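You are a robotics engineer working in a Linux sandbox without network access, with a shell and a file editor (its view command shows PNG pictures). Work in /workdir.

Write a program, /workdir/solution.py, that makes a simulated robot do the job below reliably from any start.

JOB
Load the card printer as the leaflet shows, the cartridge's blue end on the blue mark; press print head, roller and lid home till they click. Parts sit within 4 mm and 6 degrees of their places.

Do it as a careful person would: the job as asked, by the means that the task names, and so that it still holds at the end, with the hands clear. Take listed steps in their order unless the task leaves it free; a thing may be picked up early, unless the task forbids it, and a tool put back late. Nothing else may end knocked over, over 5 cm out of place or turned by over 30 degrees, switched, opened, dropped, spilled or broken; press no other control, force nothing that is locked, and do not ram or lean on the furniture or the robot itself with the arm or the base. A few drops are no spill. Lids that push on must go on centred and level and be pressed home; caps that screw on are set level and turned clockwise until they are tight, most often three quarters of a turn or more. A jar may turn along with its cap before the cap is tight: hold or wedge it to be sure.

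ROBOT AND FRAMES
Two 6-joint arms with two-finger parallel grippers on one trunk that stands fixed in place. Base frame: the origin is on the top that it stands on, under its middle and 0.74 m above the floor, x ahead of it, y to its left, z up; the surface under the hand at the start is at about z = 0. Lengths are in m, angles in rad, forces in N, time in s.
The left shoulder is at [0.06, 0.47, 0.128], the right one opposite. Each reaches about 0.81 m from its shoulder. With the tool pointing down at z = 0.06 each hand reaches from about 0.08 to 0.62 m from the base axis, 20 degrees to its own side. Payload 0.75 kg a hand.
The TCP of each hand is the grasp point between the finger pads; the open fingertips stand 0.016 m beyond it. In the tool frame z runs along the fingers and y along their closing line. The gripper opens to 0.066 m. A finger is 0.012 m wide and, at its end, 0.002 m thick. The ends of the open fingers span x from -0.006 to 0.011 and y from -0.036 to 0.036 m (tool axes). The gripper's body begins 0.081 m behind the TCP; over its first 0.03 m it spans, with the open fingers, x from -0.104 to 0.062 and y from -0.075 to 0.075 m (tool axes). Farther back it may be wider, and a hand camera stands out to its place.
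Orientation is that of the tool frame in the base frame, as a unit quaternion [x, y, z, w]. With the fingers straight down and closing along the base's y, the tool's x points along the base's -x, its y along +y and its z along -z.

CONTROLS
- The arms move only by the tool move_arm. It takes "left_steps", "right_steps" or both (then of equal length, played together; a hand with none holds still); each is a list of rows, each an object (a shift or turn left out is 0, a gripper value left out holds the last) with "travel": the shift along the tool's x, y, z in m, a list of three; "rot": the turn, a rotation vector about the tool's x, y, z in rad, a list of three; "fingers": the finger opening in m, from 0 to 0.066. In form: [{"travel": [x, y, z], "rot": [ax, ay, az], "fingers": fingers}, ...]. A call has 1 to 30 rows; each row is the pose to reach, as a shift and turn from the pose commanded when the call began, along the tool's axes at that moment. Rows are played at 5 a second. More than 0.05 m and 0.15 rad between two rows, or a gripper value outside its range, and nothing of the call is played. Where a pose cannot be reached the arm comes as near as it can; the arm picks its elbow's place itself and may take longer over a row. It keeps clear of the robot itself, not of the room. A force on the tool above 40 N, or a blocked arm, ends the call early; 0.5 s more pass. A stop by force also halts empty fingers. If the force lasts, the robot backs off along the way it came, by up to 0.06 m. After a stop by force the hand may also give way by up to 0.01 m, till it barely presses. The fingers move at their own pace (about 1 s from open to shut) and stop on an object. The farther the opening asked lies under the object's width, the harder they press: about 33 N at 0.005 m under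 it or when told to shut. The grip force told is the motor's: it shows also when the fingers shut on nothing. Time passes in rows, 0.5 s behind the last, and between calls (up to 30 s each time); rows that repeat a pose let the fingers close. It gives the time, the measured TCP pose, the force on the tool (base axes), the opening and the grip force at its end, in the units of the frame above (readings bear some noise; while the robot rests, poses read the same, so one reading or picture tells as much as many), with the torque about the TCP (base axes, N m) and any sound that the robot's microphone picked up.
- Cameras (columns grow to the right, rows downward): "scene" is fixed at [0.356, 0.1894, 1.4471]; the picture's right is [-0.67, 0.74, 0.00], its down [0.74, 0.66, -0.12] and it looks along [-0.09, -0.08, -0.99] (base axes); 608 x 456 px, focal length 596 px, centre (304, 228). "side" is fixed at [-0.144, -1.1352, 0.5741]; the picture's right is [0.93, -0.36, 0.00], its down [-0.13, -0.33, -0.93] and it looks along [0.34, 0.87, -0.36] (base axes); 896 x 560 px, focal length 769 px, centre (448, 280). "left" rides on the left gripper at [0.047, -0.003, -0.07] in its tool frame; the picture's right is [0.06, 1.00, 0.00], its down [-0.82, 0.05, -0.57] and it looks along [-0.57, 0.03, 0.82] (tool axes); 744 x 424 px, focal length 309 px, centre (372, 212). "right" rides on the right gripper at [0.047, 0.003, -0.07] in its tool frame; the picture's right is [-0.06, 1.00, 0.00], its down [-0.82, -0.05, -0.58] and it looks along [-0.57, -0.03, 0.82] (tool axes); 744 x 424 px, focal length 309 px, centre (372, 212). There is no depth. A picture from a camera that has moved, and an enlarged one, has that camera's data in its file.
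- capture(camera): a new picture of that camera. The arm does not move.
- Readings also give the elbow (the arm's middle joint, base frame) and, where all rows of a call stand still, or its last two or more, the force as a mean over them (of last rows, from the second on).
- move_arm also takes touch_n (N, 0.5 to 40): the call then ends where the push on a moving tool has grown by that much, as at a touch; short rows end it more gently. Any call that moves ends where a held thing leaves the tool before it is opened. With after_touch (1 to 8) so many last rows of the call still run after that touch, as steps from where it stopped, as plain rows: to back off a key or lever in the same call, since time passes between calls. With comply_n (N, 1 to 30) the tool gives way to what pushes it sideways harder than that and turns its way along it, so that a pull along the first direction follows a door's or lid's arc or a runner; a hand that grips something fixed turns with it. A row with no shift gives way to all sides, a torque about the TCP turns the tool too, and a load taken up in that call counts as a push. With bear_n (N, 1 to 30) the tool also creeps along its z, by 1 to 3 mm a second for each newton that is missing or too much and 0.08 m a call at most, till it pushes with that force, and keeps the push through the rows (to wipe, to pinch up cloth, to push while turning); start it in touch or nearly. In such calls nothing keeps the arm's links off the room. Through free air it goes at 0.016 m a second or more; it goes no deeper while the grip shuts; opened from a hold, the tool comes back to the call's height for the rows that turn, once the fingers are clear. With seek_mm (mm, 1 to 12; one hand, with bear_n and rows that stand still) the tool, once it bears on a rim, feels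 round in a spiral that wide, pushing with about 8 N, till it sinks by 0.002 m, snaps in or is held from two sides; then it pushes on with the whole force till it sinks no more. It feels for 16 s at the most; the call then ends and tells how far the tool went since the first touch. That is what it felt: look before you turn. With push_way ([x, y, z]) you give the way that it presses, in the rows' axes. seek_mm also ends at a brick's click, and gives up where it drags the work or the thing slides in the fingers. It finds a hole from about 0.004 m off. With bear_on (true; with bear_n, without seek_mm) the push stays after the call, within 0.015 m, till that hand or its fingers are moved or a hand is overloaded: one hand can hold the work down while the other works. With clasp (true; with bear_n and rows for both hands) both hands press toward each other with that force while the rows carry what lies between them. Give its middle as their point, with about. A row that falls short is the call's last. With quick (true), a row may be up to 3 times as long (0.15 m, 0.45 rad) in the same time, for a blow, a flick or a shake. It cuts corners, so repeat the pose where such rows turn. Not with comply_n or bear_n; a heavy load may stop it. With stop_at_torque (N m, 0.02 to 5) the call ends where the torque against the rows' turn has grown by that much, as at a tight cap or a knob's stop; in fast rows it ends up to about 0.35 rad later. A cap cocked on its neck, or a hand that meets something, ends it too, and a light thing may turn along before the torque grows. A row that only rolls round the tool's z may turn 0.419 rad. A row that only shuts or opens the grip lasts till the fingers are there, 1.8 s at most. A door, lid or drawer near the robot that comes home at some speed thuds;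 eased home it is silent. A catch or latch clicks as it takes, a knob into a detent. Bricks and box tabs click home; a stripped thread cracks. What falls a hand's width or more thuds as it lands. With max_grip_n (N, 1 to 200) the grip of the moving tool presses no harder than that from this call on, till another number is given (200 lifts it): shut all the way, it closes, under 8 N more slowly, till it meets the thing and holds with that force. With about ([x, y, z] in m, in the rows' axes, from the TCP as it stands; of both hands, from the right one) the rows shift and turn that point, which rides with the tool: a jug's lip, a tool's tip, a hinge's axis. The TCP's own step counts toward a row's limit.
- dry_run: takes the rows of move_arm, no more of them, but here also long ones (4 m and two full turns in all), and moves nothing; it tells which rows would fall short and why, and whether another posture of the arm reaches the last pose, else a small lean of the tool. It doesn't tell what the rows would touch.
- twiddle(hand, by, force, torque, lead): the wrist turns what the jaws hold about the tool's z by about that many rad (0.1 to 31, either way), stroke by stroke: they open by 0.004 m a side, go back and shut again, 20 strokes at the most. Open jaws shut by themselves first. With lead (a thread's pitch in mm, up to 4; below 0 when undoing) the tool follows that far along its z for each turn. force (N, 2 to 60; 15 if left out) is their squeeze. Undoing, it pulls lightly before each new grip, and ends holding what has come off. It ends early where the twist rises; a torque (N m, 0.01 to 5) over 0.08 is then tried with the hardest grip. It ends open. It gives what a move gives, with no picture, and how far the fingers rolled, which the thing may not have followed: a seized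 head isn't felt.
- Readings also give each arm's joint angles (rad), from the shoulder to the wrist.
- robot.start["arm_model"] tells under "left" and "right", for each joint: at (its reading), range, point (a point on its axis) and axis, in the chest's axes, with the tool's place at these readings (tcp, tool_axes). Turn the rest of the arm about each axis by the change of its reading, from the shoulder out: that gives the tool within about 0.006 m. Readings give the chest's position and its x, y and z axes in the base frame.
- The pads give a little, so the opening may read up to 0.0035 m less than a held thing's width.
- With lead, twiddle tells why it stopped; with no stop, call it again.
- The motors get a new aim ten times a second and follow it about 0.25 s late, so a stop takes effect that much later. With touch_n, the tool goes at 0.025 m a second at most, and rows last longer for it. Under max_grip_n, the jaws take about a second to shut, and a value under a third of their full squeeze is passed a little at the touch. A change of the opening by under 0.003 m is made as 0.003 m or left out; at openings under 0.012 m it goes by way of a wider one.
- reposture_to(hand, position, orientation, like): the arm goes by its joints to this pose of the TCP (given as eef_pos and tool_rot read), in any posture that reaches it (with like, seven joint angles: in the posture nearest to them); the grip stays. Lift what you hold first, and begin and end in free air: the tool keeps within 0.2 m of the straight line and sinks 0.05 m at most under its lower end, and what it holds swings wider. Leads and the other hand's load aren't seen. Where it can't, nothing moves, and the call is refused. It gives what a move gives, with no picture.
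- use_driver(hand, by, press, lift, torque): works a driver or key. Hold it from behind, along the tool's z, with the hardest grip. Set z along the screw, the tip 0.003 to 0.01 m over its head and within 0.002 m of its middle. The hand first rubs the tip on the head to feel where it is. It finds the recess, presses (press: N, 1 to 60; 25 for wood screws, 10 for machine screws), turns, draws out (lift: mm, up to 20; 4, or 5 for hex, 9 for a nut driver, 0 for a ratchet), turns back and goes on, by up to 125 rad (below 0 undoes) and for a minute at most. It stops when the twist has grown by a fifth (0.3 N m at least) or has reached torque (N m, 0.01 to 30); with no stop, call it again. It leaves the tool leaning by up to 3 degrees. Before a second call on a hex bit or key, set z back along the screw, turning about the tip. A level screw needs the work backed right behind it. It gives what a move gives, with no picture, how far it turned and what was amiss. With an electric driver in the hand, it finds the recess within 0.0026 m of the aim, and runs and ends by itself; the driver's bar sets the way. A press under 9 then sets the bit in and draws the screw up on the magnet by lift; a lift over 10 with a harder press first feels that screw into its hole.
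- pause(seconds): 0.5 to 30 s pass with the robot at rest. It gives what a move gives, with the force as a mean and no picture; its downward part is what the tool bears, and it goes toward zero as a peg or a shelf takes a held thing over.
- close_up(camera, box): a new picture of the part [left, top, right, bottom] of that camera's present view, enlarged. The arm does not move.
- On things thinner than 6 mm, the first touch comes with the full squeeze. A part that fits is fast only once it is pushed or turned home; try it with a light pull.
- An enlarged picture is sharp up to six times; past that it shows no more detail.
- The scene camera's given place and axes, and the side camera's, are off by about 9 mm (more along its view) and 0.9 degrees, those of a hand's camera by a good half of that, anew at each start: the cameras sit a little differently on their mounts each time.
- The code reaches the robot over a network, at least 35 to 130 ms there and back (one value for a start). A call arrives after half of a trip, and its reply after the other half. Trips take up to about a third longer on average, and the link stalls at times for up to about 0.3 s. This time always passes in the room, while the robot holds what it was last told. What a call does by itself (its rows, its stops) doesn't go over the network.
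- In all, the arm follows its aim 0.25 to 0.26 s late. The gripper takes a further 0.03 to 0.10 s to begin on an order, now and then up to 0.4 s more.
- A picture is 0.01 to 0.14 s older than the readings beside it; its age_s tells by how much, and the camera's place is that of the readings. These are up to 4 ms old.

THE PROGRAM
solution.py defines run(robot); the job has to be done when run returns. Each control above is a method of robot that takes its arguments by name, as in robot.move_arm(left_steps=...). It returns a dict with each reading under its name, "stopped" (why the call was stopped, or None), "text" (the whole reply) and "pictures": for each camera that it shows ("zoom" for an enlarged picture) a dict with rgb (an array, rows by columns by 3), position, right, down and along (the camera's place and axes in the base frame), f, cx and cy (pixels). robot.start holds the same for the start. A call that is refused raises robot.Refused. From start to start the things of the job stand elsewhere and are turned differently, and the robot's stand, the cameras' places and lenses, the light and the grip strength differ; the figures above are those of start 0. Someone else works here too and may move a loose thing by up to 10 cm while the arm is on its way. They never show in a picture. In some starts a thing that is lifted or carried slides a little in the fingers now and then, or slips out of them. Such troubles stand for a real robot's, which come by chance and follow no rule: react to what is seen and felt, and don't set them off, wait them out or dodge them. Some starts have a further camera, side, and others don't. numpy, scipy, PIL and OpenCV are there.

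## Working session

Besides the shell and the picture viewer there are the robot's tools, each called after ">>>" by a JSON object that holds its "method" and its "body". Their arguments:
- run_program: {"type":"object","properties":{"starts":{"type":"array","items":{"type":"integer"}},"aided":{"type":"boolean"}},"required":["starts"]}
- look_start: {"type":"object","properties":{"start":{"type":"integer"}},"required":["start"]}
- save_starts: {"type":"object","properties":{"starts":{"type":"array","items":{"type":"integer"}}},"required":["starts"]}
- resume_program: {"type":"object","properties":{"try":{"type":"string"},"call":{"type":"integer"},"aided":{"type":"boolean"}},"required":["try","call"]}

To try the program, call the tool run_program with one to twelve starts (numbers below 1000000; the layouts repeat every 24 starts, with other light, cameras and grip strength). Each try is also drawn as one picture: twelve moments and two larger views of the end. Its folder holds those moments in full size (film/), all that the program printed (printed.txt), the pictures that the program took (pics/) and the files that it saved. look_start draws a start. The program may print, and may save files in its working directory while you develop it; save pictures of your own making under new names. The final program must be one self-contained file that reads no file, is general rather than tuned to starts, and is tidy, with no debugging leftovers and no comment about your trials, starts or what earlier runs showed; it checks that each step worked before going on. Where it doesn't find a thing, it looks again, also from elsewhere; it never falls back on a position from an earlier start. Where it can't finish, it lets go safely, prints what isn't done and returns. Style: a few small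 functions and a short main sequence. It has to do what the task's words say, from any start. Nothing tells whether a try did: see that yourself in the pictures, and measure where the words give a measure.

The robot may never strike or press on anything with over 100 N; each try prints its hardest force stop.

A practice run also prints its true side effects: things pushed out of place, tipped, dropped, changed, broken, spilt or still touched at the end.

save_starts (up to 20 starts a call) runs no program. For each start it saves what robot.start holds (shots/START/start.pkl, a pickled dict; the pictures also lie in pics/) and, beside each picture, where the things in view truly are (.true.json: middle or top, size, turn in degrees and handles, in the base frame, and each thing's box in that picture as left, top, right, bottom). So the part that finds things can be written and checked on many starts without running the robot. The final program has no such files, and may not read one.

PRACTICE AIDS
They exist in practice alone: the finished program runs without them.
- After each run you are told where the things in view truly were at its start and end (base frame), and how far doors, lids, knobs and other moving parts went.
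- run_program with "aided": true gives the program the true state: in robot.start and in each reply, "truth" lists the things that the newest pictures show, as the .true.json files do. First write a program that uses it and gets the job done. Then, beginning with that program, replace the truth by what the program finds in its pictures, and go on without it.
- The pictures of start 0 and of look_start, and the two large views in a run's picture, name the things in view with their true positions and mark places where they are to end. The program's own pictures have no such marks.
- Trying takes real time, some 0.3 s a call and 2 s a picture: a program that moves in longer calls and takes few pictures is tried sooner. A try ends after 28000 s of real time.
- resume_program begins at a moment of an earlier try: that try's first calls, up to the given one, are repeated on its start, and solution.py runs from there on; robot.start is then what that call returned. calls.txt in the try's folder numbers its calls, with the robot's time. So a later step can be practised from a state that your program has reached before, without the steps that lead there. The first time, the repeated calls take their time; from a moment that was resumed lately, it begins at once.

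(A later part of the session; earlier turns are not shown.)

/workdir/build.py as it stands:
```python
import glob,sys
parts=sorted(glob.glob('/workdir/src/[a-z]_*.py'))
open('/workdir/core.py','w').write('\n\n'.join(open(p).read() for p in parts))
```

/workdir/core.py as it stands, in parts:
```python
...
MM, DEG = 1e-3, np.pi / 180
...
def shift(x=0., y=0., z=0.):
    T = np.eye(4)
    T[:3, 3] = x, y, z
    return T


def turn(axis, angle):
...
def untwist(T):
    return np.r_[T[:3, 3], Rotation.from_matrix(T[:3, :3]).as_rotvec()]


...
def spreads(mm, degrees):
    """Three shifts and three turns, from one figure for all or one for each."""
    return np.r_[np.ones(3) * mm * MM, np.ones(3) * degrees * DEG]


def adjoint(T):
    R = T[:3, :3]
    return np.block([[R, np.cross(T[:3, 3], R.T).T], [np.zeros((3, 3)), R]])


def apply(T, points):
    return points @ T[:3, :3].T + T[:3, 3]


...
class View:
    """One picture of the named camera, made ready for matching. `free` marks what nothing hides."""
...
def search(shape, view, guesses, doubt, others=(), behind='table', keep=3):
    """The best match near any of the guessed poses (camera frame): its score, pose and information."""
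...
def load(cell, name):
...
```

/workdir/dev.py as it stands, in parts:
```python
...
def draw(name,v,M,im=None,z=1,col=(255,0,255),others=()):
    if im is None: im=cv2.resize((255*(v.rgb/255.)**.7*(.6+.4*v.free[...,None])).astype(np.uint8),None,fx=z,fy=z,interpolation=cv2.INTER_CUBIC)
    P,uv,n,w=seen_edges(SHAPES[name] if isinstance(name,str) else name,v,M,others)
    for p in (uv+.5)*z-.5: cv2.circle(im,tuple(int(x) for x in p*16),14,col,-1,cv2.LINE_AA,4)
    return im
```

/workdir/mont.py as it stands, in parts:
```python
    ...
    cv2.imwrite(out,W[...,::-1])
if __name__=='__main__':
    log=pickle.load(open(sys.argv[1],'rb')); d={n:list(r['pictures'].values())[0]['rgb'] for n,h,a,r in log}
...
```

```bash
cd /workdir && for s in 0 1 3 5 6 7 8; do echo "== $s"; grep -E "PLAN|ERR|TROUBLE|TEXT" runs/017_start$s/trace.txt | sed -E 's/look[0-9]+ (left|right).*ERR/E/; s/^\[[0-9]+\] +//' | awk '/^PLAN/{printf "\n%s %s %s %s:", $2,$3,$4,$6; next} /^E /{gsub(/E |tilt /,""); printf " %s", $0; next} {printf " <%s>", substr($0,1,40)}' | cut -c1-260; echo; done | head -150
```

```text
== 0

head left 28 10>10: <TEXT stopped in row 3 (left hand): the h> <TROUBLE in follow : the left arm was sto> <TROUBLE in plan : no hand can move the h>

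== 1

head left 28 lean: (-5 -6 2) 115/91 (-2 -3 -6) 15/0 (-2 -3 -5) 15/0
head left 28 10>10: (0 -5 -1) 0/0 (-3 -1 -4) 2/1 (-3 -2 -4) 2/0 (-3 -2 -4) 2/0 (-3 -2 -4) 2/0 (-3 -1 -4) 2/0 (-3 -2 -4) 2/0 (-3 -2 -4) 2/0 (-3 -2 -4) 2/0 (-3 -2 -4) 2/0 <TROUBLE in insert : the head does not go> (-1 -5 -5) 1/1 (-1 -5 -5) 1/0
head left 28 10>10: (-1 -6 -0) 0/0 (-2 -3 0) 1/1 (-2 -3 0) 0/0 (-3 -4 0) 0/0 <TEXT None ['heard: snap']>
roller right 28 0>0: (-3 -0 -1) 90/91 (-7 1 -3) 85/90 (-7 1 -2) 86/90
roller right 28 50>40: (-8 3 0) 90/90 (-8 -3 -3) 1/0 (-7 -3 -3) 1/0
roller right 28 10>10: (-6 -0 0) 1/1 (-5 -4 1) 0/0 (-5 -4 1) 1/0 (-5 -3 1) 0/0 (-5 -3 1) 1/0 <TEXT None ['heard: snap']>
cartridge left 34 10>10: (-2 -4 -0) 0/0 (-3 -3 -3) 2/0 (-3 -3 -3) 2/0 (-3 -4 -2) 0/0 (-2 -4 -7) 1/0 (-3 -3 -5) 1/0 (-3 -3 -5) 1/0 (-2 -3 -5) 1/0 (-2 -3 -5) 2/0 (-2 -3 -5) 1/1 (-2 -3 -4) 1/0 (-3 0 -3) 5/1 (-3 -1 -2) 3/0
lid right 12 20>20: (-7 -2 -0) 0/1 (-3 -3 0) 0/0 (-3 -3 1) 0/0 (-4 -3 0) 0/0 <TEXT None ['heard: snap']>
hopper right 3 0>0: (-5 -2 2) 0/0 (-6 -3 2) 0/0 (-6 -3 2) 0/0 (-6 -2 1) 0/0
pack left 54 0>0: (-1 -2 0) 1/0 (-3 -2 -3) 0/1 (-3 -2 -2) 0/0
pack right 54 0>0: <TROUBLE in pick_up : the fingers missed > <TROUBLE in plan : no hand can move the p>

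== 3

head left 28 40>50: (-4 -5 -1) 90/89 (-4 -5 1) 1/0 (-4 -5 1) 0/0
head left 12 0>0: (-3 -4 0) 0/1 (-5 -3 0) 0/1 (-4 -3 -0) 0/0 (-4 -3 1) 0/0 <TEXT None ['heard: snap']>
roller left 28 50>40: (-4 -5 3) 90/90 (-2 -5 -1) 0/0 (-2 -5 -0) 0/0
roller left 28 10>10: (-2 -4 1) 0/0 (-4 -3 -0) 0/0 (-4 -2 0) 0/0 (-4 -3 1) 0/0 <TEXT None ['heard: snap']>
cartridge left 34 0>0: (-4 -5 2) 0/1 (-4 -4 0) 0/0 (-4 -4 0) 0/0 (-3 -2 -7) 4/1 (-2 -3 -7) 3/1 (-3 -4 -6) 1/1 (-4 -4 -6) 0/0 (-3 -4 -6) 1/0 (-3 -4 -5) 2/0 (-3 -3 -5) 1/0 (-3 -3 -5) 1/0 (-3 -3 -5) 1/0 (-4 -3 -5) 0/0 <TROUBLE in insert : the cartridge does n> (-
cartridge left 12 0>0: (-2 -5 1) 0/0 (-3 -4 0) 0/0 (-3 -4 -0) 0/0 (-3 -5 0) 0/0 (-3 -4 0) 0/0
lid right 12 40>40: (-8 -4 -1) 0/0 (-6 -2 2) 0/0 (-6 -3 -13) 0/0
lid left 12 10>10: (-5 -3 0) 1/0 (-7 -3 -0) 1/1 (-7 -4 0) 0/0 (-7 -3 -0) 1/0 <TEXT None ['heard: snap']>
hopper right 3 0>0: (-8 -2 -1) 0/1 (-8 -4 -8) 1/0 (-8 -4 -8) 1/0 (-8 -4 -8) 0/0 (-8 -4 -8) 1/0 (-8 -4 -8) 1/0 (-8 -4 -8) 1/0 (-9 -4 -8) 1/0 (-8 -4 -7) 1/1 (-8 -4 -8) 1/0 <TROUBLE in insert : the hopper does not > (-10 -4 -9) 1/0 (-11 -3 -9) 1/0
hopper right 3 0>0: (-9 -4 1) 0/1 (-10 -3 1) 1/0 (-11 -4 1) 0/0 (-10 -4 1) 1/0
pack left 54 0>0: (-6 -4 1) 0/0 (-7 -4 0) 0/0 (-7 -4 -0) 1/0
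pack right 54 0>0: (-8 -2 3) 0/0 <TEXT stopped in row 17 (right hand): the> <TROUBLE in follow : the right arm was st> (-261 461 -66) 0/0 (-259 461 -13) 0/0
pack left 54 lean: <TROUBLE in pick_up : the fingers missed >
pack right 54 lean: <TROUBLE in pick_up : the fingers missed >
pack right 54 lean: <TROUBLE in pick_up : the fingers missed >
pack left 54 lean: <TROUBLE in pick_up : the fingers missed >
pack right 54 lean: <TROUBLE in pick_up : the fingers missed >
pack right 54 lean: <TROUBLE in pick_up : the fingers missed >

== 5

head left 28 0>0: (17 5 1) 91/90 (-4 -7 -2) 89/90 (-5 -8 -1) 88/90
head left 28 50>40:
head left 28 50>40:
head left 28 40>50: (-3 2 -1) 90/90 (-9 -3 -10) 1/0 (-9 -3 -10) 1/0
head left 28 10>10: <TROUBLE in find : nowhere to be seen: he>

== 6

head left 28 0>0: (2 -5 -0) 90/91 (4 -4 2) 89/90 (5 -3 2) 89/90
head left 28 50>40: (4 -5 2) 90/90 (3 -4 -1) 1/1 (3 -5 -1) 1/0
head left 28 10>10: (4 -4 2) 1/0 (2 -3 1) 1/0 (2 -3 2) 0/1 (2 -3 1) 0/0 (2 -3 1) 1/0 <TEXT None ['heard: snap']>
roller left 28 0>0: (6 -3 -0) 90/89 (2 1 0) 90/90 (1 0 -0) 91/90
roller right 28 30>60: (3 1 0) 90/90 (-4 -5 -2) 1/0 (-4 -5 -2) 2/1
roller right 28 10>10: (-4 -3 0) 0/1 (0 -2 0) 0/0 (-0 -1 1) 0/0 (-1 -2 0) 0/0 <TEXT None ['heard: snap']>
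cartridge left 34 10>10: (2 -4 -1) 0/0 (0 -3 -1) 0/0 (0 -3 -1) 0/0 (0 -3 -1) 0/0
lid right 12 20>20: (-3 -2 1) 1/1 (-0 -2 -0) 1/1 (-0 -3 -0) 0/0 (-0 -3 -0) 0/0 (0 -3 -1) 0/0 <TEXT None ['heard: snap']>
hopper right 3 0>0: (0 -0 1) 0/0 (-1 -2 1) 1/0 (-1 -2 1) 0/0 (-1 -2 0) 1/0
pack left 54 0>0: (5 -2 1) 0/0 (1 -4 1) 1/0 (1 -4 2) 1/0
pack right 54 0>0: (-0 1 1) 0/1 (-1 -1 2) 1/0 (-1 0 1) 1/0 (-1 -1 2) 0/0
weight left 12 0>0: (3 -3 1) 0/0 (1 -1 2) 1/1 (1 -1 1) 0/0
weight right 12 0>0: (1 -2 3) 0/0 (-0 -3 2) 0/0 (-1 -3 2) 5/1 (-1 -3 4) 33/0 (-1 -2 4) 32/1 (-1 -2 4) 33/1 (-0 -2 4) 33/0 (-1 -2 4) 33/0 (-1 -2 4) 33/0 (-1 -3 4) 33/0 <TROUBLE in insert : the weight does not > (-4 -3 4) 33/1 (-4 -4 5) 33/1
weight right 12 0>0: (-4 -4 1) 0/1 (-0 -3 2) 1/0 (-1 -3 2) 6/1 (-1 -2 4) 31/0 (-1 -2 5) 32/1 (-1 -1 4) 33/0 (-1 -2 4) 32/0 (-1 -2 5) 33/0 (-0 -1 5) 33/0 (-1 -1 4) 33/0 <TROUBLE in insert : the weight does not > (-4 -2 5) 33/0 (-5 -2 5) 33/0
weight right 36 0>0: (-4 -4 2) 0/1 (-1 -2 1) 1/1 (-1 -3 1) 1/1 (-1 -2 5) 12/1 <TEXT stopped in row 7 (right hand): the > <TROUBLE in follow : the right arm was st> <TEXT None ['stops so far: 1, the hardest> <TEXT None ['stops so far: 1, the hardest> (-5 -3 6) 
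weight right 36 0>0: <TEXT None ['stops so far: 1, the hardest> <TEXT None ['stops so far: 1, the hardest> <TEXT None ['stops so far: 1, the hardest> <TEXT None ['stops so far: 1, the hardest> <TEXT None ['stops so far: 1, the hardest> <TEXT None ['stops so fa
weight right 36 10>10: <TEXT None ['stops so far: 2, the hardest> <TEXT None ['stops so far: 2, the hardest> <TEXT None ['stops so far: 2, the hardest> <TEXT None ['stops so far: 2, the hardest> <TEXT None ['stops so far: 2, the hardest> <TEXT None ['stops so 
weight right 36 10>10: <TEXT None ['stops so far: 3, the hardest> <TEXT None ['stops so far: 3, the hardest> <TEXT None ['stops so far: 3, the hardest> <TEXT None ['stops so far: 3, the hardest> <TEXT None ['stops so far: 3, the hardest> <TEXT None ['stops so 
weight right 36 10>10: <TEXT None ['stops so far: 4, the hardest> <TEXT None ['stops so far: 4, the hardest> <TEXT None ['stops so far: 4, the hardest> <TEXT None ['stops so far: 4, the hardest> <TEXT None ['stops so far: 4, the hardest> <TEXT None ['stops so 

== 7

head left 28 10>10: <TEXT stopped in row 6 (left hand): the f> <TROUBLE in follow : the left arm was sto> <TEXT None ['stops so far: 1, the hardest> <TEXT None ['stops so far: 1, the hardest> <TEXT None ['stops so far: 1, the hardest>
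head left 28 20>20: <TEXT None ['stops so far: 1, the hardest> <TEXT None ['stops so far: 1, the hardest> <TEXT None ['stops so far: 1, the hardest> <TEXT None ['stops so far: 1, the hardest> <TEXT stopped in row 6 (left hand): the f> <TROUBLE in follow : the 
head left 28 0>0: <TEXT None ['stops so far: 2, the hardest> <TEXT None ['stops so far: 2, the hardest> <TEXT None ['stops so far: 2, the hardest> <TEXT None ['stops so far: 2, the hardest> <TEXT stopped in row 5 (left hand): the f> <TROUBLE in follow : the le
head left 28 10>10: <TEXT None ['stops so far: 3, the hardest> <TEXT None ['stops so far: 3, the hardest> <TEXT None ['stops so far: 3, the hardest> <TEXT None ['stops so far: 3, the hardest> <TEXT stopped in row 6 (left hand): the f> <TROUBLE in follow : the 
head left 28 lean: <TEXT None ['stops so far: 4, the hardest> <TEXT None ['stops so far: 4, the hardest> <TEXT None ['stops so far: 4, the hardest> <TEXT None ['stops so far: 4, the hardest> <TEXT None ['stops so far: 4, the hardest>
head left 28 lean: <TEXT None ['stops so far: 4, the hardest> <TEXT None ['stops so far: 4, the hardest> <TEXT None ['stops so far: 4, the hardest> <TEXT None ['stops so far: 4, the hardest> <TEXT None ['stops so far: 4, the hardest> <TROUBLE in pick_up : the 
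head left 28 lean: <TEXT None ['stops so far: 4, the hardest> <TEXT None ['stops so far: 4, the hardest> <TEXT None ['stops so far: 4, the hardest> <TEXT None ['stops so far: 4, the hardest> <TEXT None ['stops so far: 4, the hardest>
head left 28 lean: <TEXT None ['stops so far: 4, the hardest> <TEXT None ['stops so far: 4, the hardest> <TEXT None ['stops so far: 4, the hardest> <TEXT None ['stops so far: 4, the hardest> <TEXT None ['stops so far: 4, the hardest>
head left 28 lean: <TEXT None ['stops so far: 4, the hardest> <TEXT None ['stops so far: 4, the hardest> <TEXT None ['stops so far: 4, the hardest> <TEXT None ['stops so far: 4, the hardest> <TEXT None ['stops so far: 4, the hardest>
head left 28 lean: <TEXT None ['stops so far: 4, the hardest> <TEXT None ['stops so far: 4, the hardest> <TEXT None ['stops so far: 4, the hardest> <TEXT None ['stops so far: 4, the hardest> <TEXT None ['stops so far: 4, the hardest> <TEXT stopped in row 5 (le
head left 28 0>0: <TEXT None ['stops so far: 5, the hardest> <TEXT None ['stops so far: 5, the hardest> <TEXT None ['stops so far: 5, the hardest> <TEXT None ['stops so far: 5, the hardest> <TEXT None ['stops so far: 5, the hardest> <TROUBLE in pick_up : the h
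head left 28 10>10: <TEXT None ['stops so far: 5, the hardest> <TEXT None ['stops so far: 5, the hardest> <TEXT None ['stops so far: 5, the hardest> <TEXT None ['stops so far: 5, the hardest> <TEXT None ['stops so far: 5, the hardest> <TEXT None ['stops so far

== 8

head right 28 lean: (-7 9 2) 108/91 (3 3 2) 108/91 (4 3 1) 107/90
head right 28 40>50: (3 4 0) 108/90 (4 5 -6) 15/0 (3 4 -6) 15/0
head right 28 20>20: <TEXT stopped in row 1 (right hand): the > <TEXT None ['stops so far: 1, the hardest> <TEXT None ['stops so far: 1, the hardest> <TEXT None ['stops so far: 1, the hardest> (4 4 -0) 1/1 <TEXT None ['stops so far: 1, the hardest> <TEXT None 
roller left 28 10>10: <TEXT None ['stops so far: 1, the hardest> <TEXT None ['stops so far: 1, the hardest> <TEXT None ['stops so far: 1, the hardest> <TEXT None ['stops so far: 1, the hardest>
roller left 28 50>40: <TEXT None ['stops so far: 1, the hardest> <TEXT None ['stops so far: 1, the hardest> <TEXT None ['stops so far: 1, the hardest> <TEXT None ['stops so far: 1, the hardest> <TEXT None ['stops so far: 1, the hardest> <TEXT None ['stops so f
roller right 28 10>10: <TEXT None ['stops so far: 1, the hardest> <TEXT None ['stops so far: 1, the hardest> <TEXT None ['stops so far: 1, the hardest> <TEXT None ['stops so far: 1, the hardest> <TEXT None ['stops so far: 1, the hardest> <TEXT None ['stops so 
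cartridge left 34 20>20: <TEXT None ['stops so far: 1, the hardest> <TEXT None ['stops so far: 1, the hardest> <TEXT None ['stops so far: 1, the hardest> <TEXT None ['stops so far: 1, the hardest> <TEXT None ['stops so far: 1, the hardest> <TEXT None ['stops s
cartridge left 34 20>20: <TEXT None ['stops so far: 1, the hardest> <TEXT None ['stops so far: 1, the hardest> <TEXT None ['stops so far: 1, the hardest> <TEXT None ['stops so far: 1, the hardest> <TEXT None ['stops so far: 1, the hardest> <TEXT None ['stops s
lid right 12 20>20: <TEXT None ['stops so far: 1, the hardest> <TEXT None ['stops so far: 1, the hardest> <TEXT None ['stops so far: 1, the hardest> <TEXT None ['stops so far: 1, the hardest> <TEXT None ['stops so far: 1, the hardest> <TEXT None ['stops so far
hopper right 3 0>0: <TEXT None ['stops so far: 1, the hardest> <TEXT None ['stops so far: 1, the hardest> <TEXT None ['stops so far: 1, the hardest> <TEXT None ['stops so far: 1, the hardest> <TEXT None ['stops so far: 1, the hardest> <TEXT None ['stops so far
pack left 54 0>0: <TEXT None ['stops so far: 1, the hardest> <TEXT None ['stops so far: 1, the hardest> <TEXT None ['stops so far: 1, the hardest> <TEXT None ['stops so far: 1, the hardest> <TEXT None ['stops so far: 1, the hardest> <TEXT None ['stops so far: 
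pack right 54 0>1: <TEXT None ['stops so far: 1, the hardest> <TEXT None ['stops so far: 1, the hardest> <TEXT None ['stops so far: 1, the hardest> <TEXT None ['stops so far: 1, the hardest> <TEXT None ['stops so far: 1, the hardest> <TEXT None ['stops so far:
weight left 12 0>0: <TEXT None ['stops so far: 1, the hardest> <TEXT None ['stops so far: 1, the hardest> <TEXT None ['stops so far: 1, the hardest> <TEXT None ['stops so far: 1, the hardest> <TEXT None ['stops so far: 1, the hardest> <TEXT None ['stops so far
weight right 12 0>0: <TEXT None ['stops so far: 1, the hardest> <TEXT None ['stops so far: 1, the hardest> <TEXT None ['stops so far: 1, the hardest> <TEXT None ['stops so far: 1, the hardest> <TEXT None ['stops so far: 1, the hardest> <TEXT None ['stops so fa
```

```bash
cd /workdir
cat mont.py ov.py; cat > h1.py <<'E'
from dev import *
import glob
def loadheld(runs):
    H=[]
    for r in runs:
        for h in pickle.load(open(r+'/held.pkl','rb')):
            h['run']=r.split('/')[-1]; H.append(h)
    return H
def hview(h): return View(h['cam'],h['rgb'],h['f'],h['centre'],h['table'],h['free'])
def herr(h,local=None):
    t=h['true']; T=h['pose'] if local is None else h['pose']@inv(h['local'])@local
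    if t is None: return None
    return (np.array(t['centre'])-apply(T,np.array([0,0,t['size'][2]/2])))*1e3, t['tilt'], np.arccos(min(1,T[2,2]))/DEG
if __name__=='__main__':
    H=loadheld(sorted(glob.glob('runs/016_*')+glob.glob('runs/017_*')))
    print(len(H),collections.Counter(h['name'] for h in H))
    pick=[]
    for key in sys.argv[1:]:
        s,k=key.split(':'); pick+=[h for h in H if h['run'].endswith('start'+s) and h['k']==int(k)][:1]
    ims=[]
    for h in pick:
        v=hview(h); im=draw(h['name'],v,h['M']); cv2.putText(im,f"{h['run'][-2:]}:{h['k']} {h['name']}",(5,20),0,.7,(255,255,0),2); ims.append(im[:,100:644])
    while len(ims)%3: ims.append(0*ims[0])
    cv2.imwrite('v.png',np.vstack([np.hstack(ims[i:i+3]) for i in range(0,len(ims),3)])[...,::-1])
E
rm -f v.png; python3 h1.py 4:8 4:13 4:24 4:28 4:42 4:50 4:58 4:63 4:70; grep -n "look" runs/017_start4/trace.txt | grep inhand | awk '{print $2}' | tr '\n' ' '
```

```text
import pickle, sys, cv2, numpy as np
def mont(ims,out,cols=2,labels=None,scale=1):
    h=max(i.shape[0] for i in ims); w=max(i.shape[1] for i in ims); rows=(len(ims)+cols-1)//cols
    W=np.zeros((h*rows,w*cols,3),np.uint8)
    for k,i in enumerate(ims):
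        i=np.ascontiguousarray(i).copy()
        if labels: cv2.putText(i,labels[k],(5,18),0,0.6,(255,255,0),2)
        W[(k//cols)*h:(k//cols)*h+i.shape[0],(k%cols)*w:(k%cols)*w+i.shape[1]]=i
    if scale!=1: W=cv2.resize(W,None,fx=scale,fy=scale,interpolation=cv2.INTER_AREA)
    cv2.imwrite(out,W[...,::-1])
if __name__=='__main__':
    log=pickle.load(open(sys.argv[1],'rb')); d={n:list(r['pictures'].values())[0]['rgb'] for n,h,a,r in log}
    if len(sys.argv)==2: print(list(d))
    else: mont([d[n] for n in sys.argv[2:]],'v.png',labels=sys.argv[2:])
import sys,cv2,glob,os
from mont import mont
# ov.py RUN n n n ... [crop=x0,y0,x1,y1] [s=scale] [c=cols] [raw]
a=sys.argv[2:]; o=dict(x.split('=') for x in a if '=' in x); ns=[int(x) for x in a if x.isdigit()]
ims=[cv2.imread(f'{sys.argv[1]}/o{n:03d}.jpg')[...,::-1] for n in ns]
if 'crop' in o: x0,y0,x1,y1=map(int,o['crop'].split(',')); ims=[i[y0:y1,x0:x1] for i in ims]
s=float(o.get('s',1)); ims=[cv2.resize(i,None,fx=s,fy=s,interpolation=cv2.INTER_CUBIC if s>1 else cv2.INTER_AREA) for i in ims]
if os.path.exists('v.png'): os.remove('v.png')
mont(ims,'v.png',int(o.get('c',2)),[str(n) for n in ns])
354 Counter({'weight': 79, 'head': 70, 'roller': 55, 'cartridge': 49, 'pack': 37, 'hopper': 36, 'lid': 28})
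look8 look9 look10 look13 look14 look15 look21 look22 look23 look24 look28 look29 look30 look33 look34 look35 look39 look40 look41 look42 look47 look48 look49 look50 look55 look56 look57 look58 look63 look64 look65 look66 look70 look71 look72 look76 look77 look78 look79 look83 look84 look85 look89 look90 look91 look92 
```

View /workdir/v.png

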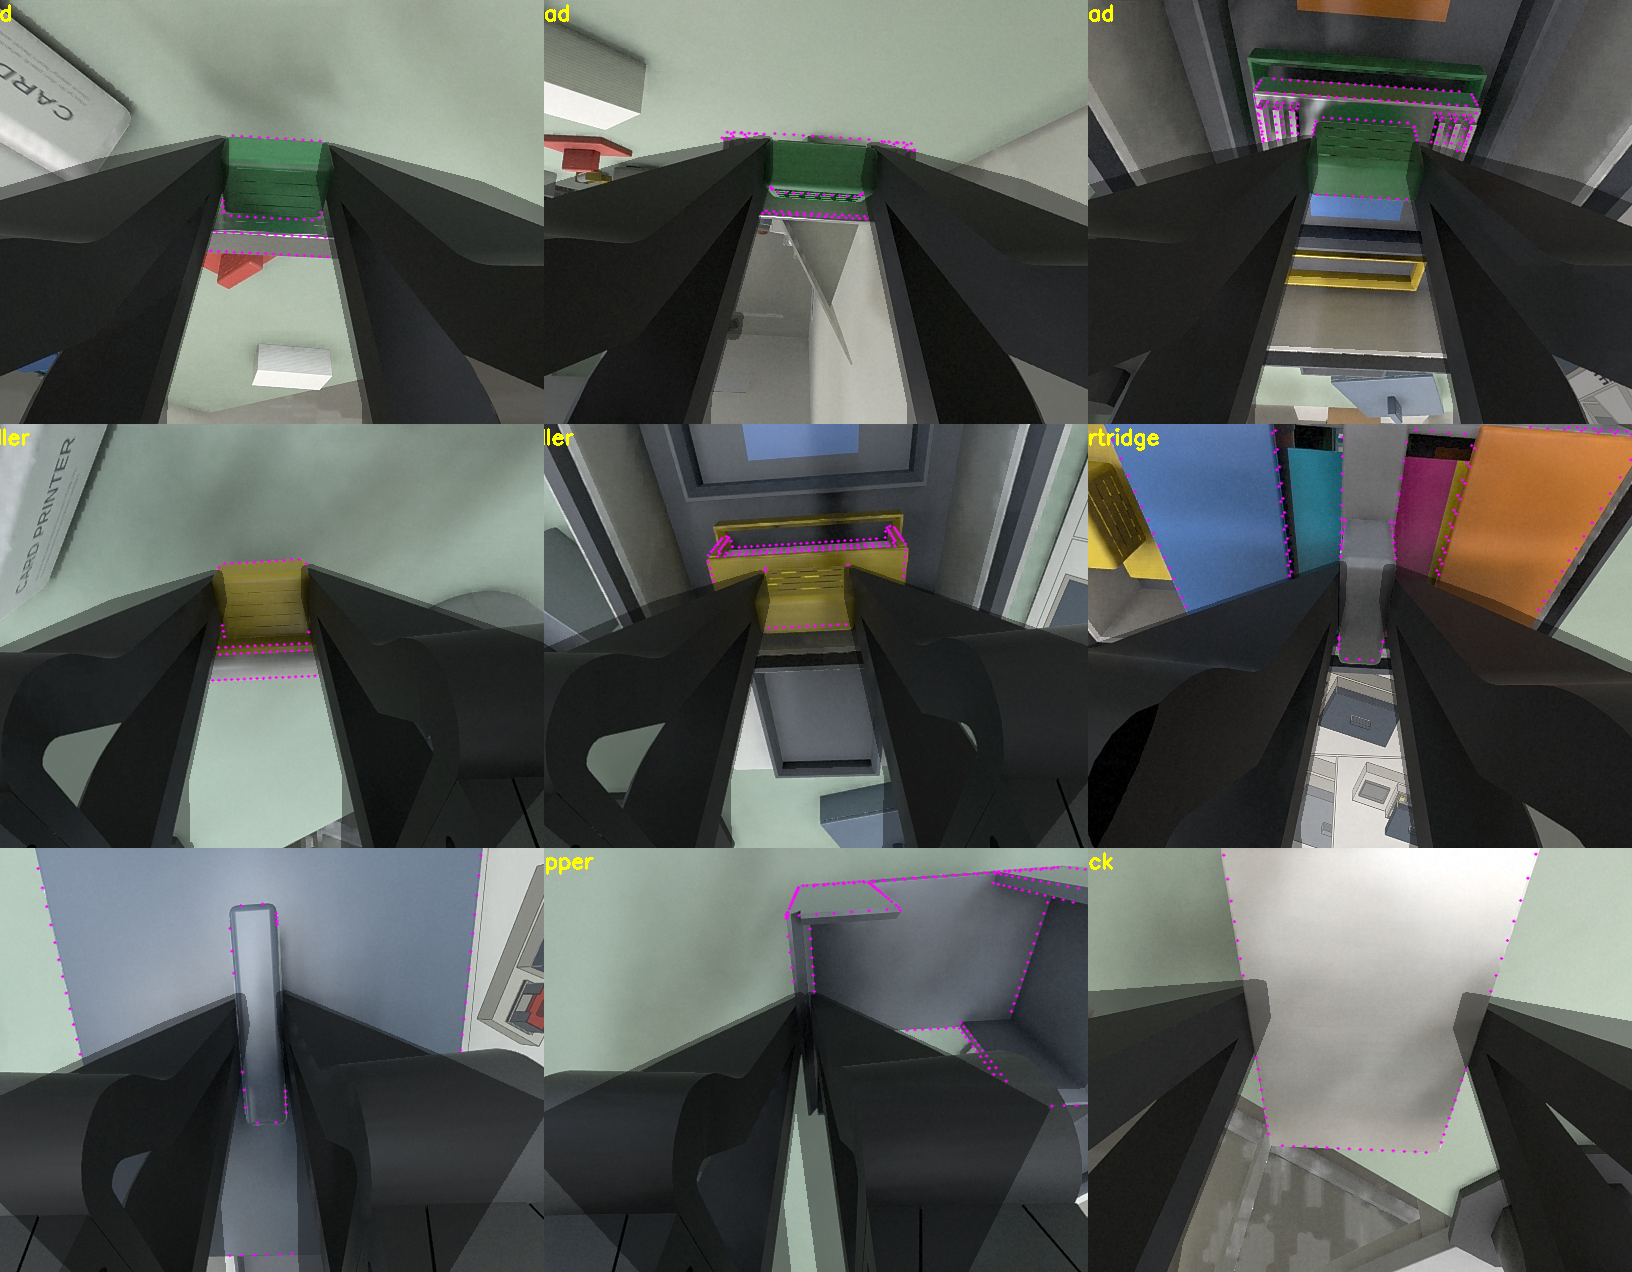

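```bash
cd /workdir && cat > h2.py <<'E'
from h1 import *
from multiprocessing import Pool
def inhand(h):
    v=hview(h); n=h['name']; shape=SHAPES[n]; M=h['M']; hinge=inv(h['local'])@PAD
    down=(h['pose']@hinge)[2,:3]*[-1,0,-1]
    A=adjoint(hinge); doubt=A@np.diag(spreads((2,0.7,2),(1,3,1))**2)@A.T
    t=time.time()
    s0,M0,I0=search(shape,v,[M],doubt,behind=None)
    G=[M@hinge@shift(*down*d*MM)@turn(1,a*DEG)@inv(hinge) for d in (0,4,8,12,16) for a in range(-30,31,6)]
    s1,M1,I1=search(shape,v,G,doubt,behind=None,keep=5)
    o=[]
    for s,X,I in ((s0,M0,I0),(s1,M1,I1)):
        dev=untwist(inv(hinge)@inv(M)@X@hinge)*U; e=herr(h,h['local']@inv(M)@X)
        o.append((s,dev,e))
    return h['run'][-1],h['k'],n,o,herr(h),time.time()-t
if __name__=='__main__':
    cv2.setNumThreads(1)
    H=loadheld(sorted(glob.glob('runs/016_*')+glob.glob('runs/017_*')))
    with Pool(2) as p: R=p.map(inhand,H)
    pickle.dump(R,open('h2.pkl','wb'))
    print(np.mean([r[-1] for r in R]))
E
cat > h3.py <<'E'
from h1 import *
R=pickle.load(open('h2.pkl','rb'))
f=lambda x:' '.join(f'{v:3.0f}' for v in x)
last=None
for run,k,n,o,e,t in R:
    if n not in sys.argv[1:] or e is None: continue
    key=(run,np.round(e[0][2]/2),e[1]//3,np.round(o[1][1][[0,2,4]]/2).tolist())
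    if key==last: continue
    last=key
    print(f'{run}:{k:<3} {n[:3]} true z{e[0][2]:3.0f} t{e[1]-e[2]:3.0f} |',' | '.join(f'{s*100:.0f} dev {f(d[[0,2,4]])} z{x[0][2]:3.0f} t{x[1]-x[2]:3.0f}' for s,d,x in o))
E
export OMP_NUM_THREADS=1; time python3 h2.py; python3 h3.py head roller
```

```text
0.23842580170281188
2:8   hea true z -0 t  0 | 60 dev  -0   0   3 z -1 t -3 | 60 dev  -0   0   4 z -1 t -4
2:9   hea true z -2 t  1 | 58 dev   0  -1   2 z -2 t -1 | 62 dev   1   2  13 z -0 t-13
2:10  hea true z -2 t  1 | 57 dev   0  -0   2 z -2 t -2 | 60 dev   2   2  15 z -0 t-14
2:13  hea true z -1 t -1 | 54 dev  -2   0   6 z -0 t -6 | 58 dev  -3   9 -13 z  8 t-12
2:14  hea true z -1 t  1 | 55 dev  -0  -1   3 z -2 t -2 | 56 dev  -3   4   9 z  3 t -8
2:15  hea true z -1 t -0 | 57 dev  -1  -0   4 z -1 t -4 | 58 dev  -3   4  10 z  2 t-10
2:16  hea true z -0 t -0 | 57 dev  -1  -0   4 z -1 t -4 | 59 dev  -3   4  10 z  3 t-10
2:20  rol true z -1 t -0 | 56 dev  -0  -1   0 z -1 t  0 | 50 dev  -5   5  -3 z  4 t -3
2:21  rol true z  0 t -1 | 50 dev  -0  -0   0 z -0 t -1 | 45 dev  -8   6 -36 z -0 t-37
2:22  rol true z  1 t -1 | 52 dev  -0  -1   1 z  0 t -0 | 46 dev  -4   1 -36 z -6 t-37
2:25  rol true z  2 t -0 | 59 dev  -3   2  -0 z  1 t -0 | 59 dev  -3   2  -0 z  1 t -0
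2:26  rol true z -2 t -0 | 57 dev  -1  -1   0 z -1 t -0 | 48 dev  -7  14   6 z 14 t -6
2:27  rol true z -1 t  1 | 53 dev  -1  -1   0 z -1 t  1 | 47 dev  -6  13   6 z 13 t -5
2:30  rol true z -0 t -0 | 68 dev  -0  -1  -1 z -1 t -0 | 68 dev  -0  -1  -1 z -1 t -0
2:32  rol true z  0 t -0 | 59 dev   1  -0   2 z -0 t -2 | 61 dev  -3  12  -1 z 13 t -1
2:33  rol true z  0 t -1 | 62 dev  -0  -1  -2 z -1 t -1 | 62 dev  -0  -1  -2 z -1 t -1
1:8   hea true z  1 t 24 | 52 dev   2  -1   4 z -1 t 20 | 72 dev   4   5  24 z -0 t -1
1:9   hea true z -6 t 15 | 56 dev   2   4  11 z -2 t  4 | 63 dev   3   6  17 z -1 t -2
1:10  hea true z -5 t 15 | 52 dev   3   3   9 z -1 t  6 | 67 dev   4   7  19 z  1 t -4
1:14  hea true z -1 t -0 | 55 dev   1  -2  -8 z -3 t -8 | 62 dev  -1   7 -14 z  6 t-14
1:15  hea true z -4 t  1 | 63 dev   1   2  -9 z -2 t -8 | 62 dev  -2   9 -10 z  5 t -9
1:16  hea true z -4 t  2 | 63 dev   1   1  -9 z -3 t -7 | 62 dev  -1   6 -10 z  2 t -8
1:22  hea true z -4 t  2 | 63 dev   1   1 -10 z -3 t -8 | 63 dev   1   1 -10 z -3 t -8
1:23  hea true z -4 t  2 | 60 dev  -1   3   2 z -1 t  0 | 63 dev  -1   6 -10 z  2 t -8
1:24  hea true z -5 t  1 | 58 dev   1   2  -9 z -3 t -8 | 61 dev  -1   9 -12 z  4 t-10
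1:30  hea true z -0 t -0 | 52 dev   2  -2  -9 z -3 t -9 | 56 dev  -5  14  -5 z 14 t -5
1:31  hea true z  0 t  0 | 58 dev   3  -2 -10 z -3 t -9 | 58 dev  -4  11  -5 z 12 t -4
1:32  hea true z -0 t -0 | 61 dev   0  -1   4 z -1 t -4 | 59 dev   0   5 -10 z  5 t-10
1:33  hea true z  0 t -0 | 61 dev   0  -1   4 z -1 t -4 | 58 dev  -4   8   9 z  9 t -9
1:37  rol true z -1 t -1 | 50 dev  -1   0  -2 z -1 t -3 | 48 dev  -7   8  12 z  9 t 11
1:38  rol true z -4 t -5 | 51 dev  -1   1   3 z -2 t -2 | 49 dev  -4  14 -24 z  6 t-29
1:39  rol true z -3 t -4 | 54 dev  -0   0   3 z -2 t -1 | 51 dev  -2   6  -6 z  2 t-11
1:42  rol true z  0 t -0 | 52 dev  -1   1   3 z  1 t  3 | 55 dev  -1   0   3 z  1 t  3
1:43  rol true z -3 t  1 | 45 dev  -1   1  -1 z -2 t  0 | 50 dev  -6  16  13 z 12 t-12
1:44  rol true z -3 t  1 | 47 dev  -2   2  -1 z -0 t -0 | 50 dev  -5  15  13 z 11 t-12
1:48  rol true z  0 t  0 | 60 dev   0  -2  -2 z -2 t -1 | 58 dev  -4  16  -7 z 17 t -7
1:49  rol true z  1 t -0 | 62 dev  -0  -2   0 z -1 t -1 | 63 dev  -0  -2   0 z -1 t -1
1:50  rol true z  1 t  1 | 60 dev   0  -2  -2 z -1 t -1 | 60 dev   1  -2  -3 z -1 t -1
3:9   hea true z -1 t  1 | 60 dev  -0  -0   0 z -1 t  1 | 60 dev  -1   6  13 z  2 t-13
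3:10  hea true z  2 t  1 | 57 dev  -0  -1  -2 z  1 t -0 | 58 dev   0   4  21 z  4 t-20
3:11  hea true z  1 t -0 | 56 dev  -0  -1  -1 z  0 t -1 | 57 dev  -0  -1   4 z  0 t -4
3:15  hea true z  0 t -0 | 58 dev  -1   1  -1 z  1 t -1 | 59 dev  -1   2  -3 z  2 t -4
3:16  hea true z  0 t -1 | 53 dev   1  -0  -3 z -0 t -4 | 54 dev   0   1  -2 z  1 t -2
3:17  hea true z -0 t -0 | 51 dev  -1   0  -3 z  0 t -3 | 51 dev  -4   4  -7 z  4 t -7
3:18  hea true z  1 t -0 | 52 dev  -0  -1  -0 z -1 t -0 | 54 dev  -2   1   6 z  2 t -7
3:22  rol true z  3 t  0 | 57 dev  -3   0   1 z  1 t  1 | 58 dev  -2   0   1 z  1 t  1
3:23  rol true z -1 t -0 | 55 dev  -2  -1  -0 z -1 t -0 | 53 dev  -7  11   9 z 12 t -9
3:24  rol true z -0 t -0 | 52 dev  -2  -2  -0 z -1 t -0 | 53 dev  -8  12   9 z 13 t -9
3:28  rol true z  1 t -0 | 59 dev  -1  -1  -0 z  0 t -1 | 59 dev  -1  -1  -1 z  0 t -1
3:29  rol true z  0 t -0 | 67 dev  -0  -1   0 z -1 t -1 | 67 dev  -0  -1   0 z -1 t -1
4:8   hea true z -1 t  0 | 48 dev   0  -1   0 z -1 t  0 | 61 dev  -0   3 -31 z -2 t-31
4:9   hea true z  3 t -1 | 46 dev  -0   0  -2 z  2 t -3 | 62 dev  -0   3 -31 z  1 t-31
4:10  hea true z  1 t  0 | 41 dev  -0   0  -2 z  1 t -2 | 51 dev  -0   4 -31 z -0 t-31
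4:13  hea true z  2 t -0 | 55 dev  -2   1  -2 z  0 t -2 | 57 dev  -2   0   2 z  0 t  2
4:14  hea true z -1 t  0 | 60 dev  -3   0   4 z  1 t -3 | 58 dev  -9  13  -3 z 15 t -2
4:21  hea true z  1 t -0 | 50 dev  -1  -1   6 z -1 t -6 | 52 dev  -0  11 -29 z 11 t-28
4:22  hea true z  0 t  1 | 55 dev  -1  -1   6 z -2 t -5 | 55 dev   4  16 -27 z 16 t-26
4:23  hea true z  0 t -0 | 56 dev  -1  -1   6 z -2 t -6 | 54 dev  -0  13 -24 z 12 t-24
4:24  hea true z  1 t -0 | 55 dev  -1  -2   6 z -1 t -6 | 55 dev   1  14  -2 z 15 t -3
4:28  rol true z  1 t -1 | 46 dev   0  -1   2 z  1 t  1 | 45 dev  -6   4  19 z 10 t 19
4:29  rol true z  0 t -1 | 56 dev   0  -1  -1 z -1 t -2 | 47 dev  -2   6 -12 z  3 t-13
4:33  rol true z  1 t -1 | 69 dev   1  -1   0 z  0 t -1 | 69 dev   1  -1   0 z  0 t -1
4:34  rol true z -1 t  1 | 71 dev   1  -1  -0 z -1 t  0 | 71 dev   1  -1   0 z -1 t  0
4:39  rol true z  2 t -0 | 60 dev  -1  -2   0 z  0 t -1 | 62 dev  -2  12 -19 z 14 t-19
4:40  rol true z  1 t  1 | 64 dev  -1  -2   1 z -1 t  0 | 59 dev  -2  14 -21 z 15 t-20
4:41  rol true z  1 t -0 | 63 dev  -1  -2   1 z -1 t -1 | 61 dev  -1  11 -20 z 11 t-20
4:42  rol true z  1 t -0 | 61 dev  -1  -2   1 z -1 t -1 | 58 dev  -2  14 -21 z 14 t-21
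5:8   hea true z  1 t  1 | 25 dev  -3  -2   0 z -1 t  1 | 28 dev  -1  -4 -29 z -7 t-28
5:9   hea true z -2 t -1 | 25 dev  -2  -2   0 z -4 t -1 | 28 dev  -2   7 -30 z  1 t-31
5:10  hea true z -1 t -2 | 25 dev  -2  -2   1 z -4 t -1 | 28 dev  -3   9 -29 z  3 t-31
5:16  hea true z -1 t -0 | 54 dev   3   3   3 z -1 t -3 | 56 dev   3   2  -1 z -1 t  0
5:17  hea true z-10 t  1 | 55 dev   3   3   2 z -6 t -1 | 57 dev   3   5  14 z -5 t-13
6:8   hea true z -0 t -1 | 57 dev  -0  -0   0 z -1 t -1 | 58 dev  -4   5  -6 z  6 t  5
6:9   hea true z  2 t -1 | 61 dev  -0  -1  -0 z  1 t -0 | 61 dev  -0  -1  -0 z  1 t -0
6:10  hea true z  2 t -1 | 56 dev  -0  -0  -0 z  2 t -1 | 57 dev  -3   5  -6 z  8 t  6
6:13  hea true z  1 t -0 | 55 dev  -2   0  -0 z  0 t -1 | 50 dev  -2  -0   0 z -0 t -0
6:14  hea true z -1 t  0 | 57 dev  -3   0   4 z  1 t -3 | 54 dev  -6   7   0 z  9 t  0
6:15  hea true z -1 t  1 | 52 dev  -2   0   3 z  1 t -3 | 54 dev  -4  11  19 z 10 t-19
6:19  hea true z  2 t  1 | 66 dev   1  -4  -7 z -2 t -5 | 65 dev  -4   7  -2 z  9 t -1
6:20  hea true z  1 t  1 | 63 dev   1  -3  -7 z -3 t -6 | 63 dev  -0   2  -7 z  3 t -6
6:21  hea true z  2 t -1 | 62 dev   1  -3  -7 z -2 t -7 | 61 dev  -0   0  -4 z  2 t -4
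6:23  hea true z  1 t  1 | 62 dev   1  -3  -7 z -2 t -6 | 59 dev  -0  -0  -5 z  1 t -4
6:27  rol true z -0 t  1 | 63 dev   4  -1   0 z -1 t  0 | 55 dev   0   2 -12 z  4 t 12
6:28  rol true z -0 t  0 | 62 dev   4  -1   0 z -1 t -0 | 52 dev   1  -2 -12 z  0 t 12
6:29  rol true z -0 t  1 | 63 dev   4  -1   0 z -1 t  0 | 63 dev   4  -1   0 z -1 t  0
6:32  rol true z  1 t -0 | 70 dev   1  -1   1 z -1 t -1 | 70 dev   1  -1   1 z -1 t -1
6:33  rol true z -2 t  1 | 71 dev   1  -1   0 z -2 t  0 | 71 dev   1  -1   0 z -2 t  0
6:38  rol true z -0 t -1 | 62 dev   1  -1  -0 z -2 t -0 | 62 dev   1  -1  -0 z -2 t -0
6:39  rol true z  0 t -0 | 67 dev   1  -1   0 z -1 t -0 | 67 dev   1  -1   0 z -1 t -0
6:40  rol true z  1 t -0 | 65 dev   1  -1   0 z -1 t -1 | 65 dev   1  -1   0 z -1 t -1
6:41  rol true z  0 t -0 | 65 dev   1  -1   0 z -1 t -0 | 65 dev   1  -1   0 z -1 t -0
8:8   hea true z  2 t 17 | 34 dev  -5  -0   1 z  1 t 18 | 39 dev  -4  -0 -14 z -1 t  3
8:9   hea true z  1 t 17 | 45 dev  -5   0  -2 z  1 t 15 | 53 dev  -5   4 -21 z  1 t -3
8:10  hea true z  1 t 17 | 41 dev  -4  -2  -2 z -1 t 16 | 47 dev  -5   4 -23 z  0 t -5
8:13  hea true z  0 t 18 | 55 dev   1   3  13 z -0 t  5 | 55 dev   1   3  13 z -0 t  4
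8:14  hea true z -6 t 15 | 44 dev   2  -0  -5 z -5 t 10 | 61 dev   5   8  29 z  1 t-14
8:19  hea true z -0 t -0 | 56 dev  -1   0   1 z  0 t  1 | 62 dev  -4   8   0 z  8 t  0
8:22  hea true z  1 t -0 | 62 dev  -2   0   1 z  2 t -1 | 65 dev  -5   8   1 z 10 t -1
8:27  rol true z  1 t -0 | 56 dev  -1  -0   1 z  0 t  0 | 56 dev  -1  -0   1 z  0 t  1
8:28  rol true z  2 t  2 | 51 dev   0  -3   1 z -1 t  1 | 53 dev -10  19   8 z 23 t -6
8:29  rol true z  1 t  1 | 54 dev   1  -3   1 z -2 t  0 | 54 dev -10  19   8 z 23 t -7
8:33  rol true z  1 t -0 | 66 dev  -0  -1   0 z  0 t -0 | 62 dev   4   2 -26 z  3 t-24
8:34  rol true z  1 t -0 | 66 dev  -1  -1   2 z -1 t -2 | 64 dev   3   4 -26 z  4 t-26
8:35  rol true z  1 t -0 | 56 dev  -0  -1   0 z -0 t -1 | 61 dev   0  14 -26 z 13 t-25
real	0m53.096s
user	1m41.462s
sys	0m2.657s
```

```bash
cd /workdir && ls runs/017_start5/pics | head -8; du -sh runs; df -h /workdir | tail -1; grep -v "stops so far" runs/017_start5/trace.txt | cut -c1-330 | head -50; echo; grep -n "PLAN pack" runs/017_start6/trace.txt; awk '/PLAN pack right/,/PLAN weight/' runs/017_start6/trace.txt | cut -c1-200
```

```text
000_left.json
000_left.png
000_right.json
000_right.png
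000_scene.json
000_scene.png
000_side.json
000_side.png
2.0G	runs
/dev/vda        252G  3.7G   78G   5% /
[18]  look1 scene ?pri57 ?pri57 ?pri57 ?pri25 pri56/1 ?lea49 ?lea75 ?lea48 ?lea75 lea75/0 ?hea64 ?rol73 ?car71 ?car71 ?lid62 ?lid24 ?hop35 ?hop33 ?hop54 ?pac70 ?pac39 ?pac24 ?wei73 rol73/4 wei73/11 car71/1 pac70/3 hea64/1 lid63/1 hop54/1 
[20]  look2 left pri50/10 hea67/5 rol61/5 car67/1 hop50/0 pac69/1 wei71/2 lea68/0 
[22]  look3 left pri59/3 hea73/1 lid55/2 lea78/0 
[25]  look4 right pri55/4 hea66/5 rol44/2 lid72/15 hop63/1 lea65/0 
[27]  look5 right pri59/4 hea77/4 rol55/1 car68/1 pac68/0 wei82/1 lea75/0 
[27] PLAN head left 28  lean 0>0 (0.17 -0.02) > (0.53 0.48) t=39.6
[28]   grip 66 -> 65.9 0.0N
[31]  look6 left hea59/12 car49/5 hop63/6 
[31] PICK_UP
[32]   grip 46 -> 46.0 0.1N
[34]  look7 left hea53/4 
[35]   settle (0.4 -1.3 0.3 -0.1 -0.1 0.3) 1 calls
[37]   grip 0 -> 25.6 31.0N
[39]  look8 left rol58/2 hop61/2  inhand (-0.1 -0.0 0.3 -0.0 0.1 -0.0) ERR (17 5 1) tilt 91/90
[39] SET_DOWN
[42]  look9 left   inhand (-0.1 -0.0 0.3 -0.0 0.1 -0.0) ERR (-4 -7 -2) tilt 89/90
[44]  look10 left   inhand (-0.1 -0.0 0.3 -0.0 0.1 -0.0) ERR (-5 -8 -1) tilt 88/90
[45]   touch push 0.0 lag (-0.2 1.5 3.9 0.1 -0.1 0.2) F (-0 2 7)
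[47]   grip 46 -> 44.7 0.0N
[48] PLAN head left 28  lean 50>40 (0.53 0.48) > (0.53 0.48) t=84.7
[49]   grip 66 -> 65.9 0.0N
[51]  look11 left pri60/4 hea!66/44 pac45/16 wei!19/16 lea68/3 ?hea70 hea69/2 
[51] PLAN head left 28  lean 50>40 (0.53 0.46) > (0.53 0.48) t=89.9
[51]   grip 66 -> 65.9 0.1N
[55]  look12 left hea!19/2 
[58]  look13 scene pri55/0 rol58/0 car74/0 lid63/1 hop61/1 pac72/0 wei80/1 lea72/1 ?hea65 hea64/1 
[58] PLAN head left 28  lean 40>50 (0.53 0.47) > (0.53 0.48) t=115.4
[58]   grip 66 -> 65.9 0.0N
[60]  look14 left hea66/17 
[60] PICK_UP
[61]   grip 46 -> 46.0 0.2N
[63]  look15 left hea59/1 
[67]   settle (0.8 0.0 2.5 0.1 -0.3 0.0) 4 calls
[69]   grip 0 -> 27.1 31.1N
[71]  look16 left   inhand (-1.4 0.0 2.1 0.0 0.2 0.0) ERR (-3 2 -1) tilt 90/90
[71] SET_DOWN
[74]  look17 left   inhand (-1.4 0.0 2.1 0.0 0.2 0.0) ERR (-9 -3 -10) tilt 1/0
[76]  look18 left   inhand (-1.4 0.0 2.1 0.0 0.2 0.0) ERR (-9 -3 -10) tilt 1/0
[77]   touch push 0.0 lag (3.2 -0.6 11.0 0.7 -1.0 -0.3) F (-5 -1 13)
[79]   grip 46 -> 36.7 0.0N
[80] PLAN head left 28  lean 10>10 (0.53 0.48) > seat t=159.8
[81]   grip 66 -> 37.0 0.1N
[84]  look19 left pri46/14 car68/8 pac41/4 wei82/7 
[87]  look20 left hea!29/7 ?hea40 
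[89]  look21 scene pri55/0 rol57/0 car74/0 lid63/0 hop61/0 pac73/0 wei80/1 lea72/1 
[91]  look22 left rol69/3 car!18/3 hop58/1 pac67/1 wei50/1 ?hea34 ?hea37 ?hea36 
[94]  look23 right pri54/1 rol53/0 lid73/1 hop63/0 lea68/0 
[97]  look24 left pri44/5 lid46/2 ?hea45 
[100]  look25 right pri58/2 rol52/1 pac56/1 wei81/1 lea73/0 
[103]  look26 left pac66/2 wei78/3 ?hea40 ?hea41 ?hea41 

177:[287] PLAN pack left 54  lean 0>0 (0.33 0.38) > (0.17 -0.00) t=562.5
191:[308] PLAN pack right 54  lean 0>0 (0.17 0.00) > seat t=605.3
[308] PLAN pack right 54  lean 0>0 (0.17 0.00) > seat t=605.3
[311]   grip 66 -> 65.5 0.1N
[313]  look73 right hop60/2 
[315]  look74 right pac74/2 
[315] PICK_UP
[315]   grip 66 -> 65.5 0.1N
[317]  look75 right pac69/0 
[318]   settle (-1.0 0.8 -0.2 0.0 0.0 0.2) 1 calls
[320]   grip 0 -> 53.8 9.9N
[322]  look76 right   inhand (-1.2 0.0 -0.2 0.0 -0.1 -0.0) ERR (-0 1 1) tilt 0/1
[322] INSERT
[324]  look77 right   inhand (-1.2 0.0 -0.2 0.0 -0.1 -0.0) off (-1.1 -3.7 67.5 0.1 -0.2 -0.1) true (-1 -2 70) 89 1 ERR (-1 -1 2) tilt 1/0
[326]  look78 right   inhand (-1.2 0.0 -0.2 0.0 -0.1 -0.0) off (0.8 -1.8 61.8 0.1 -0.2 -0.1) true (1 1 64) 89 1 ERR (-1 0 1) tilt 1/0
[331]   settle (0.0 0.3 -0.6 0.0 0.0 0.1) 5 calls
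[332]  look79 right   inhand (-1.2 0.0 -0.2 0.0 -0.1 -0.0) off (0.2 0.2 54.6 -0.1 -0.1 0.1) true (0 2 57) 89 0 ERR (-1 -1 2) tilt 0/0
[333]   touch push 0.0 lag (0.5 0.4 2.7 0.1 -0.1 -0.0) F (0 1 3)
[339]   settle (-0.5 1.0 -1.2 -0.0 -0.0 0.2) 6 calls
[340]   touch push 0.0 lag (-0.3 1.4 0.8 0.1 -0.2 0.2) F (-1 0 12)
[341]   touch push 3 lag (-0.3 1.3 -0.4 0.4 -0.2 0.1) F (0 2 13)
[342]   touch push 0 lag (-0.3 1.3 -0.5 0.4 -0.2 0.1) F (-4 -1 9)
[343]   grip 66 -> 65.9 0.1N
[345]  look80 right hop58/2 pac!29/2 
[345] PLAN weight left 12  lean 0>0 (0.26 0.21) > (0.17 -0.00) t=673.3
```

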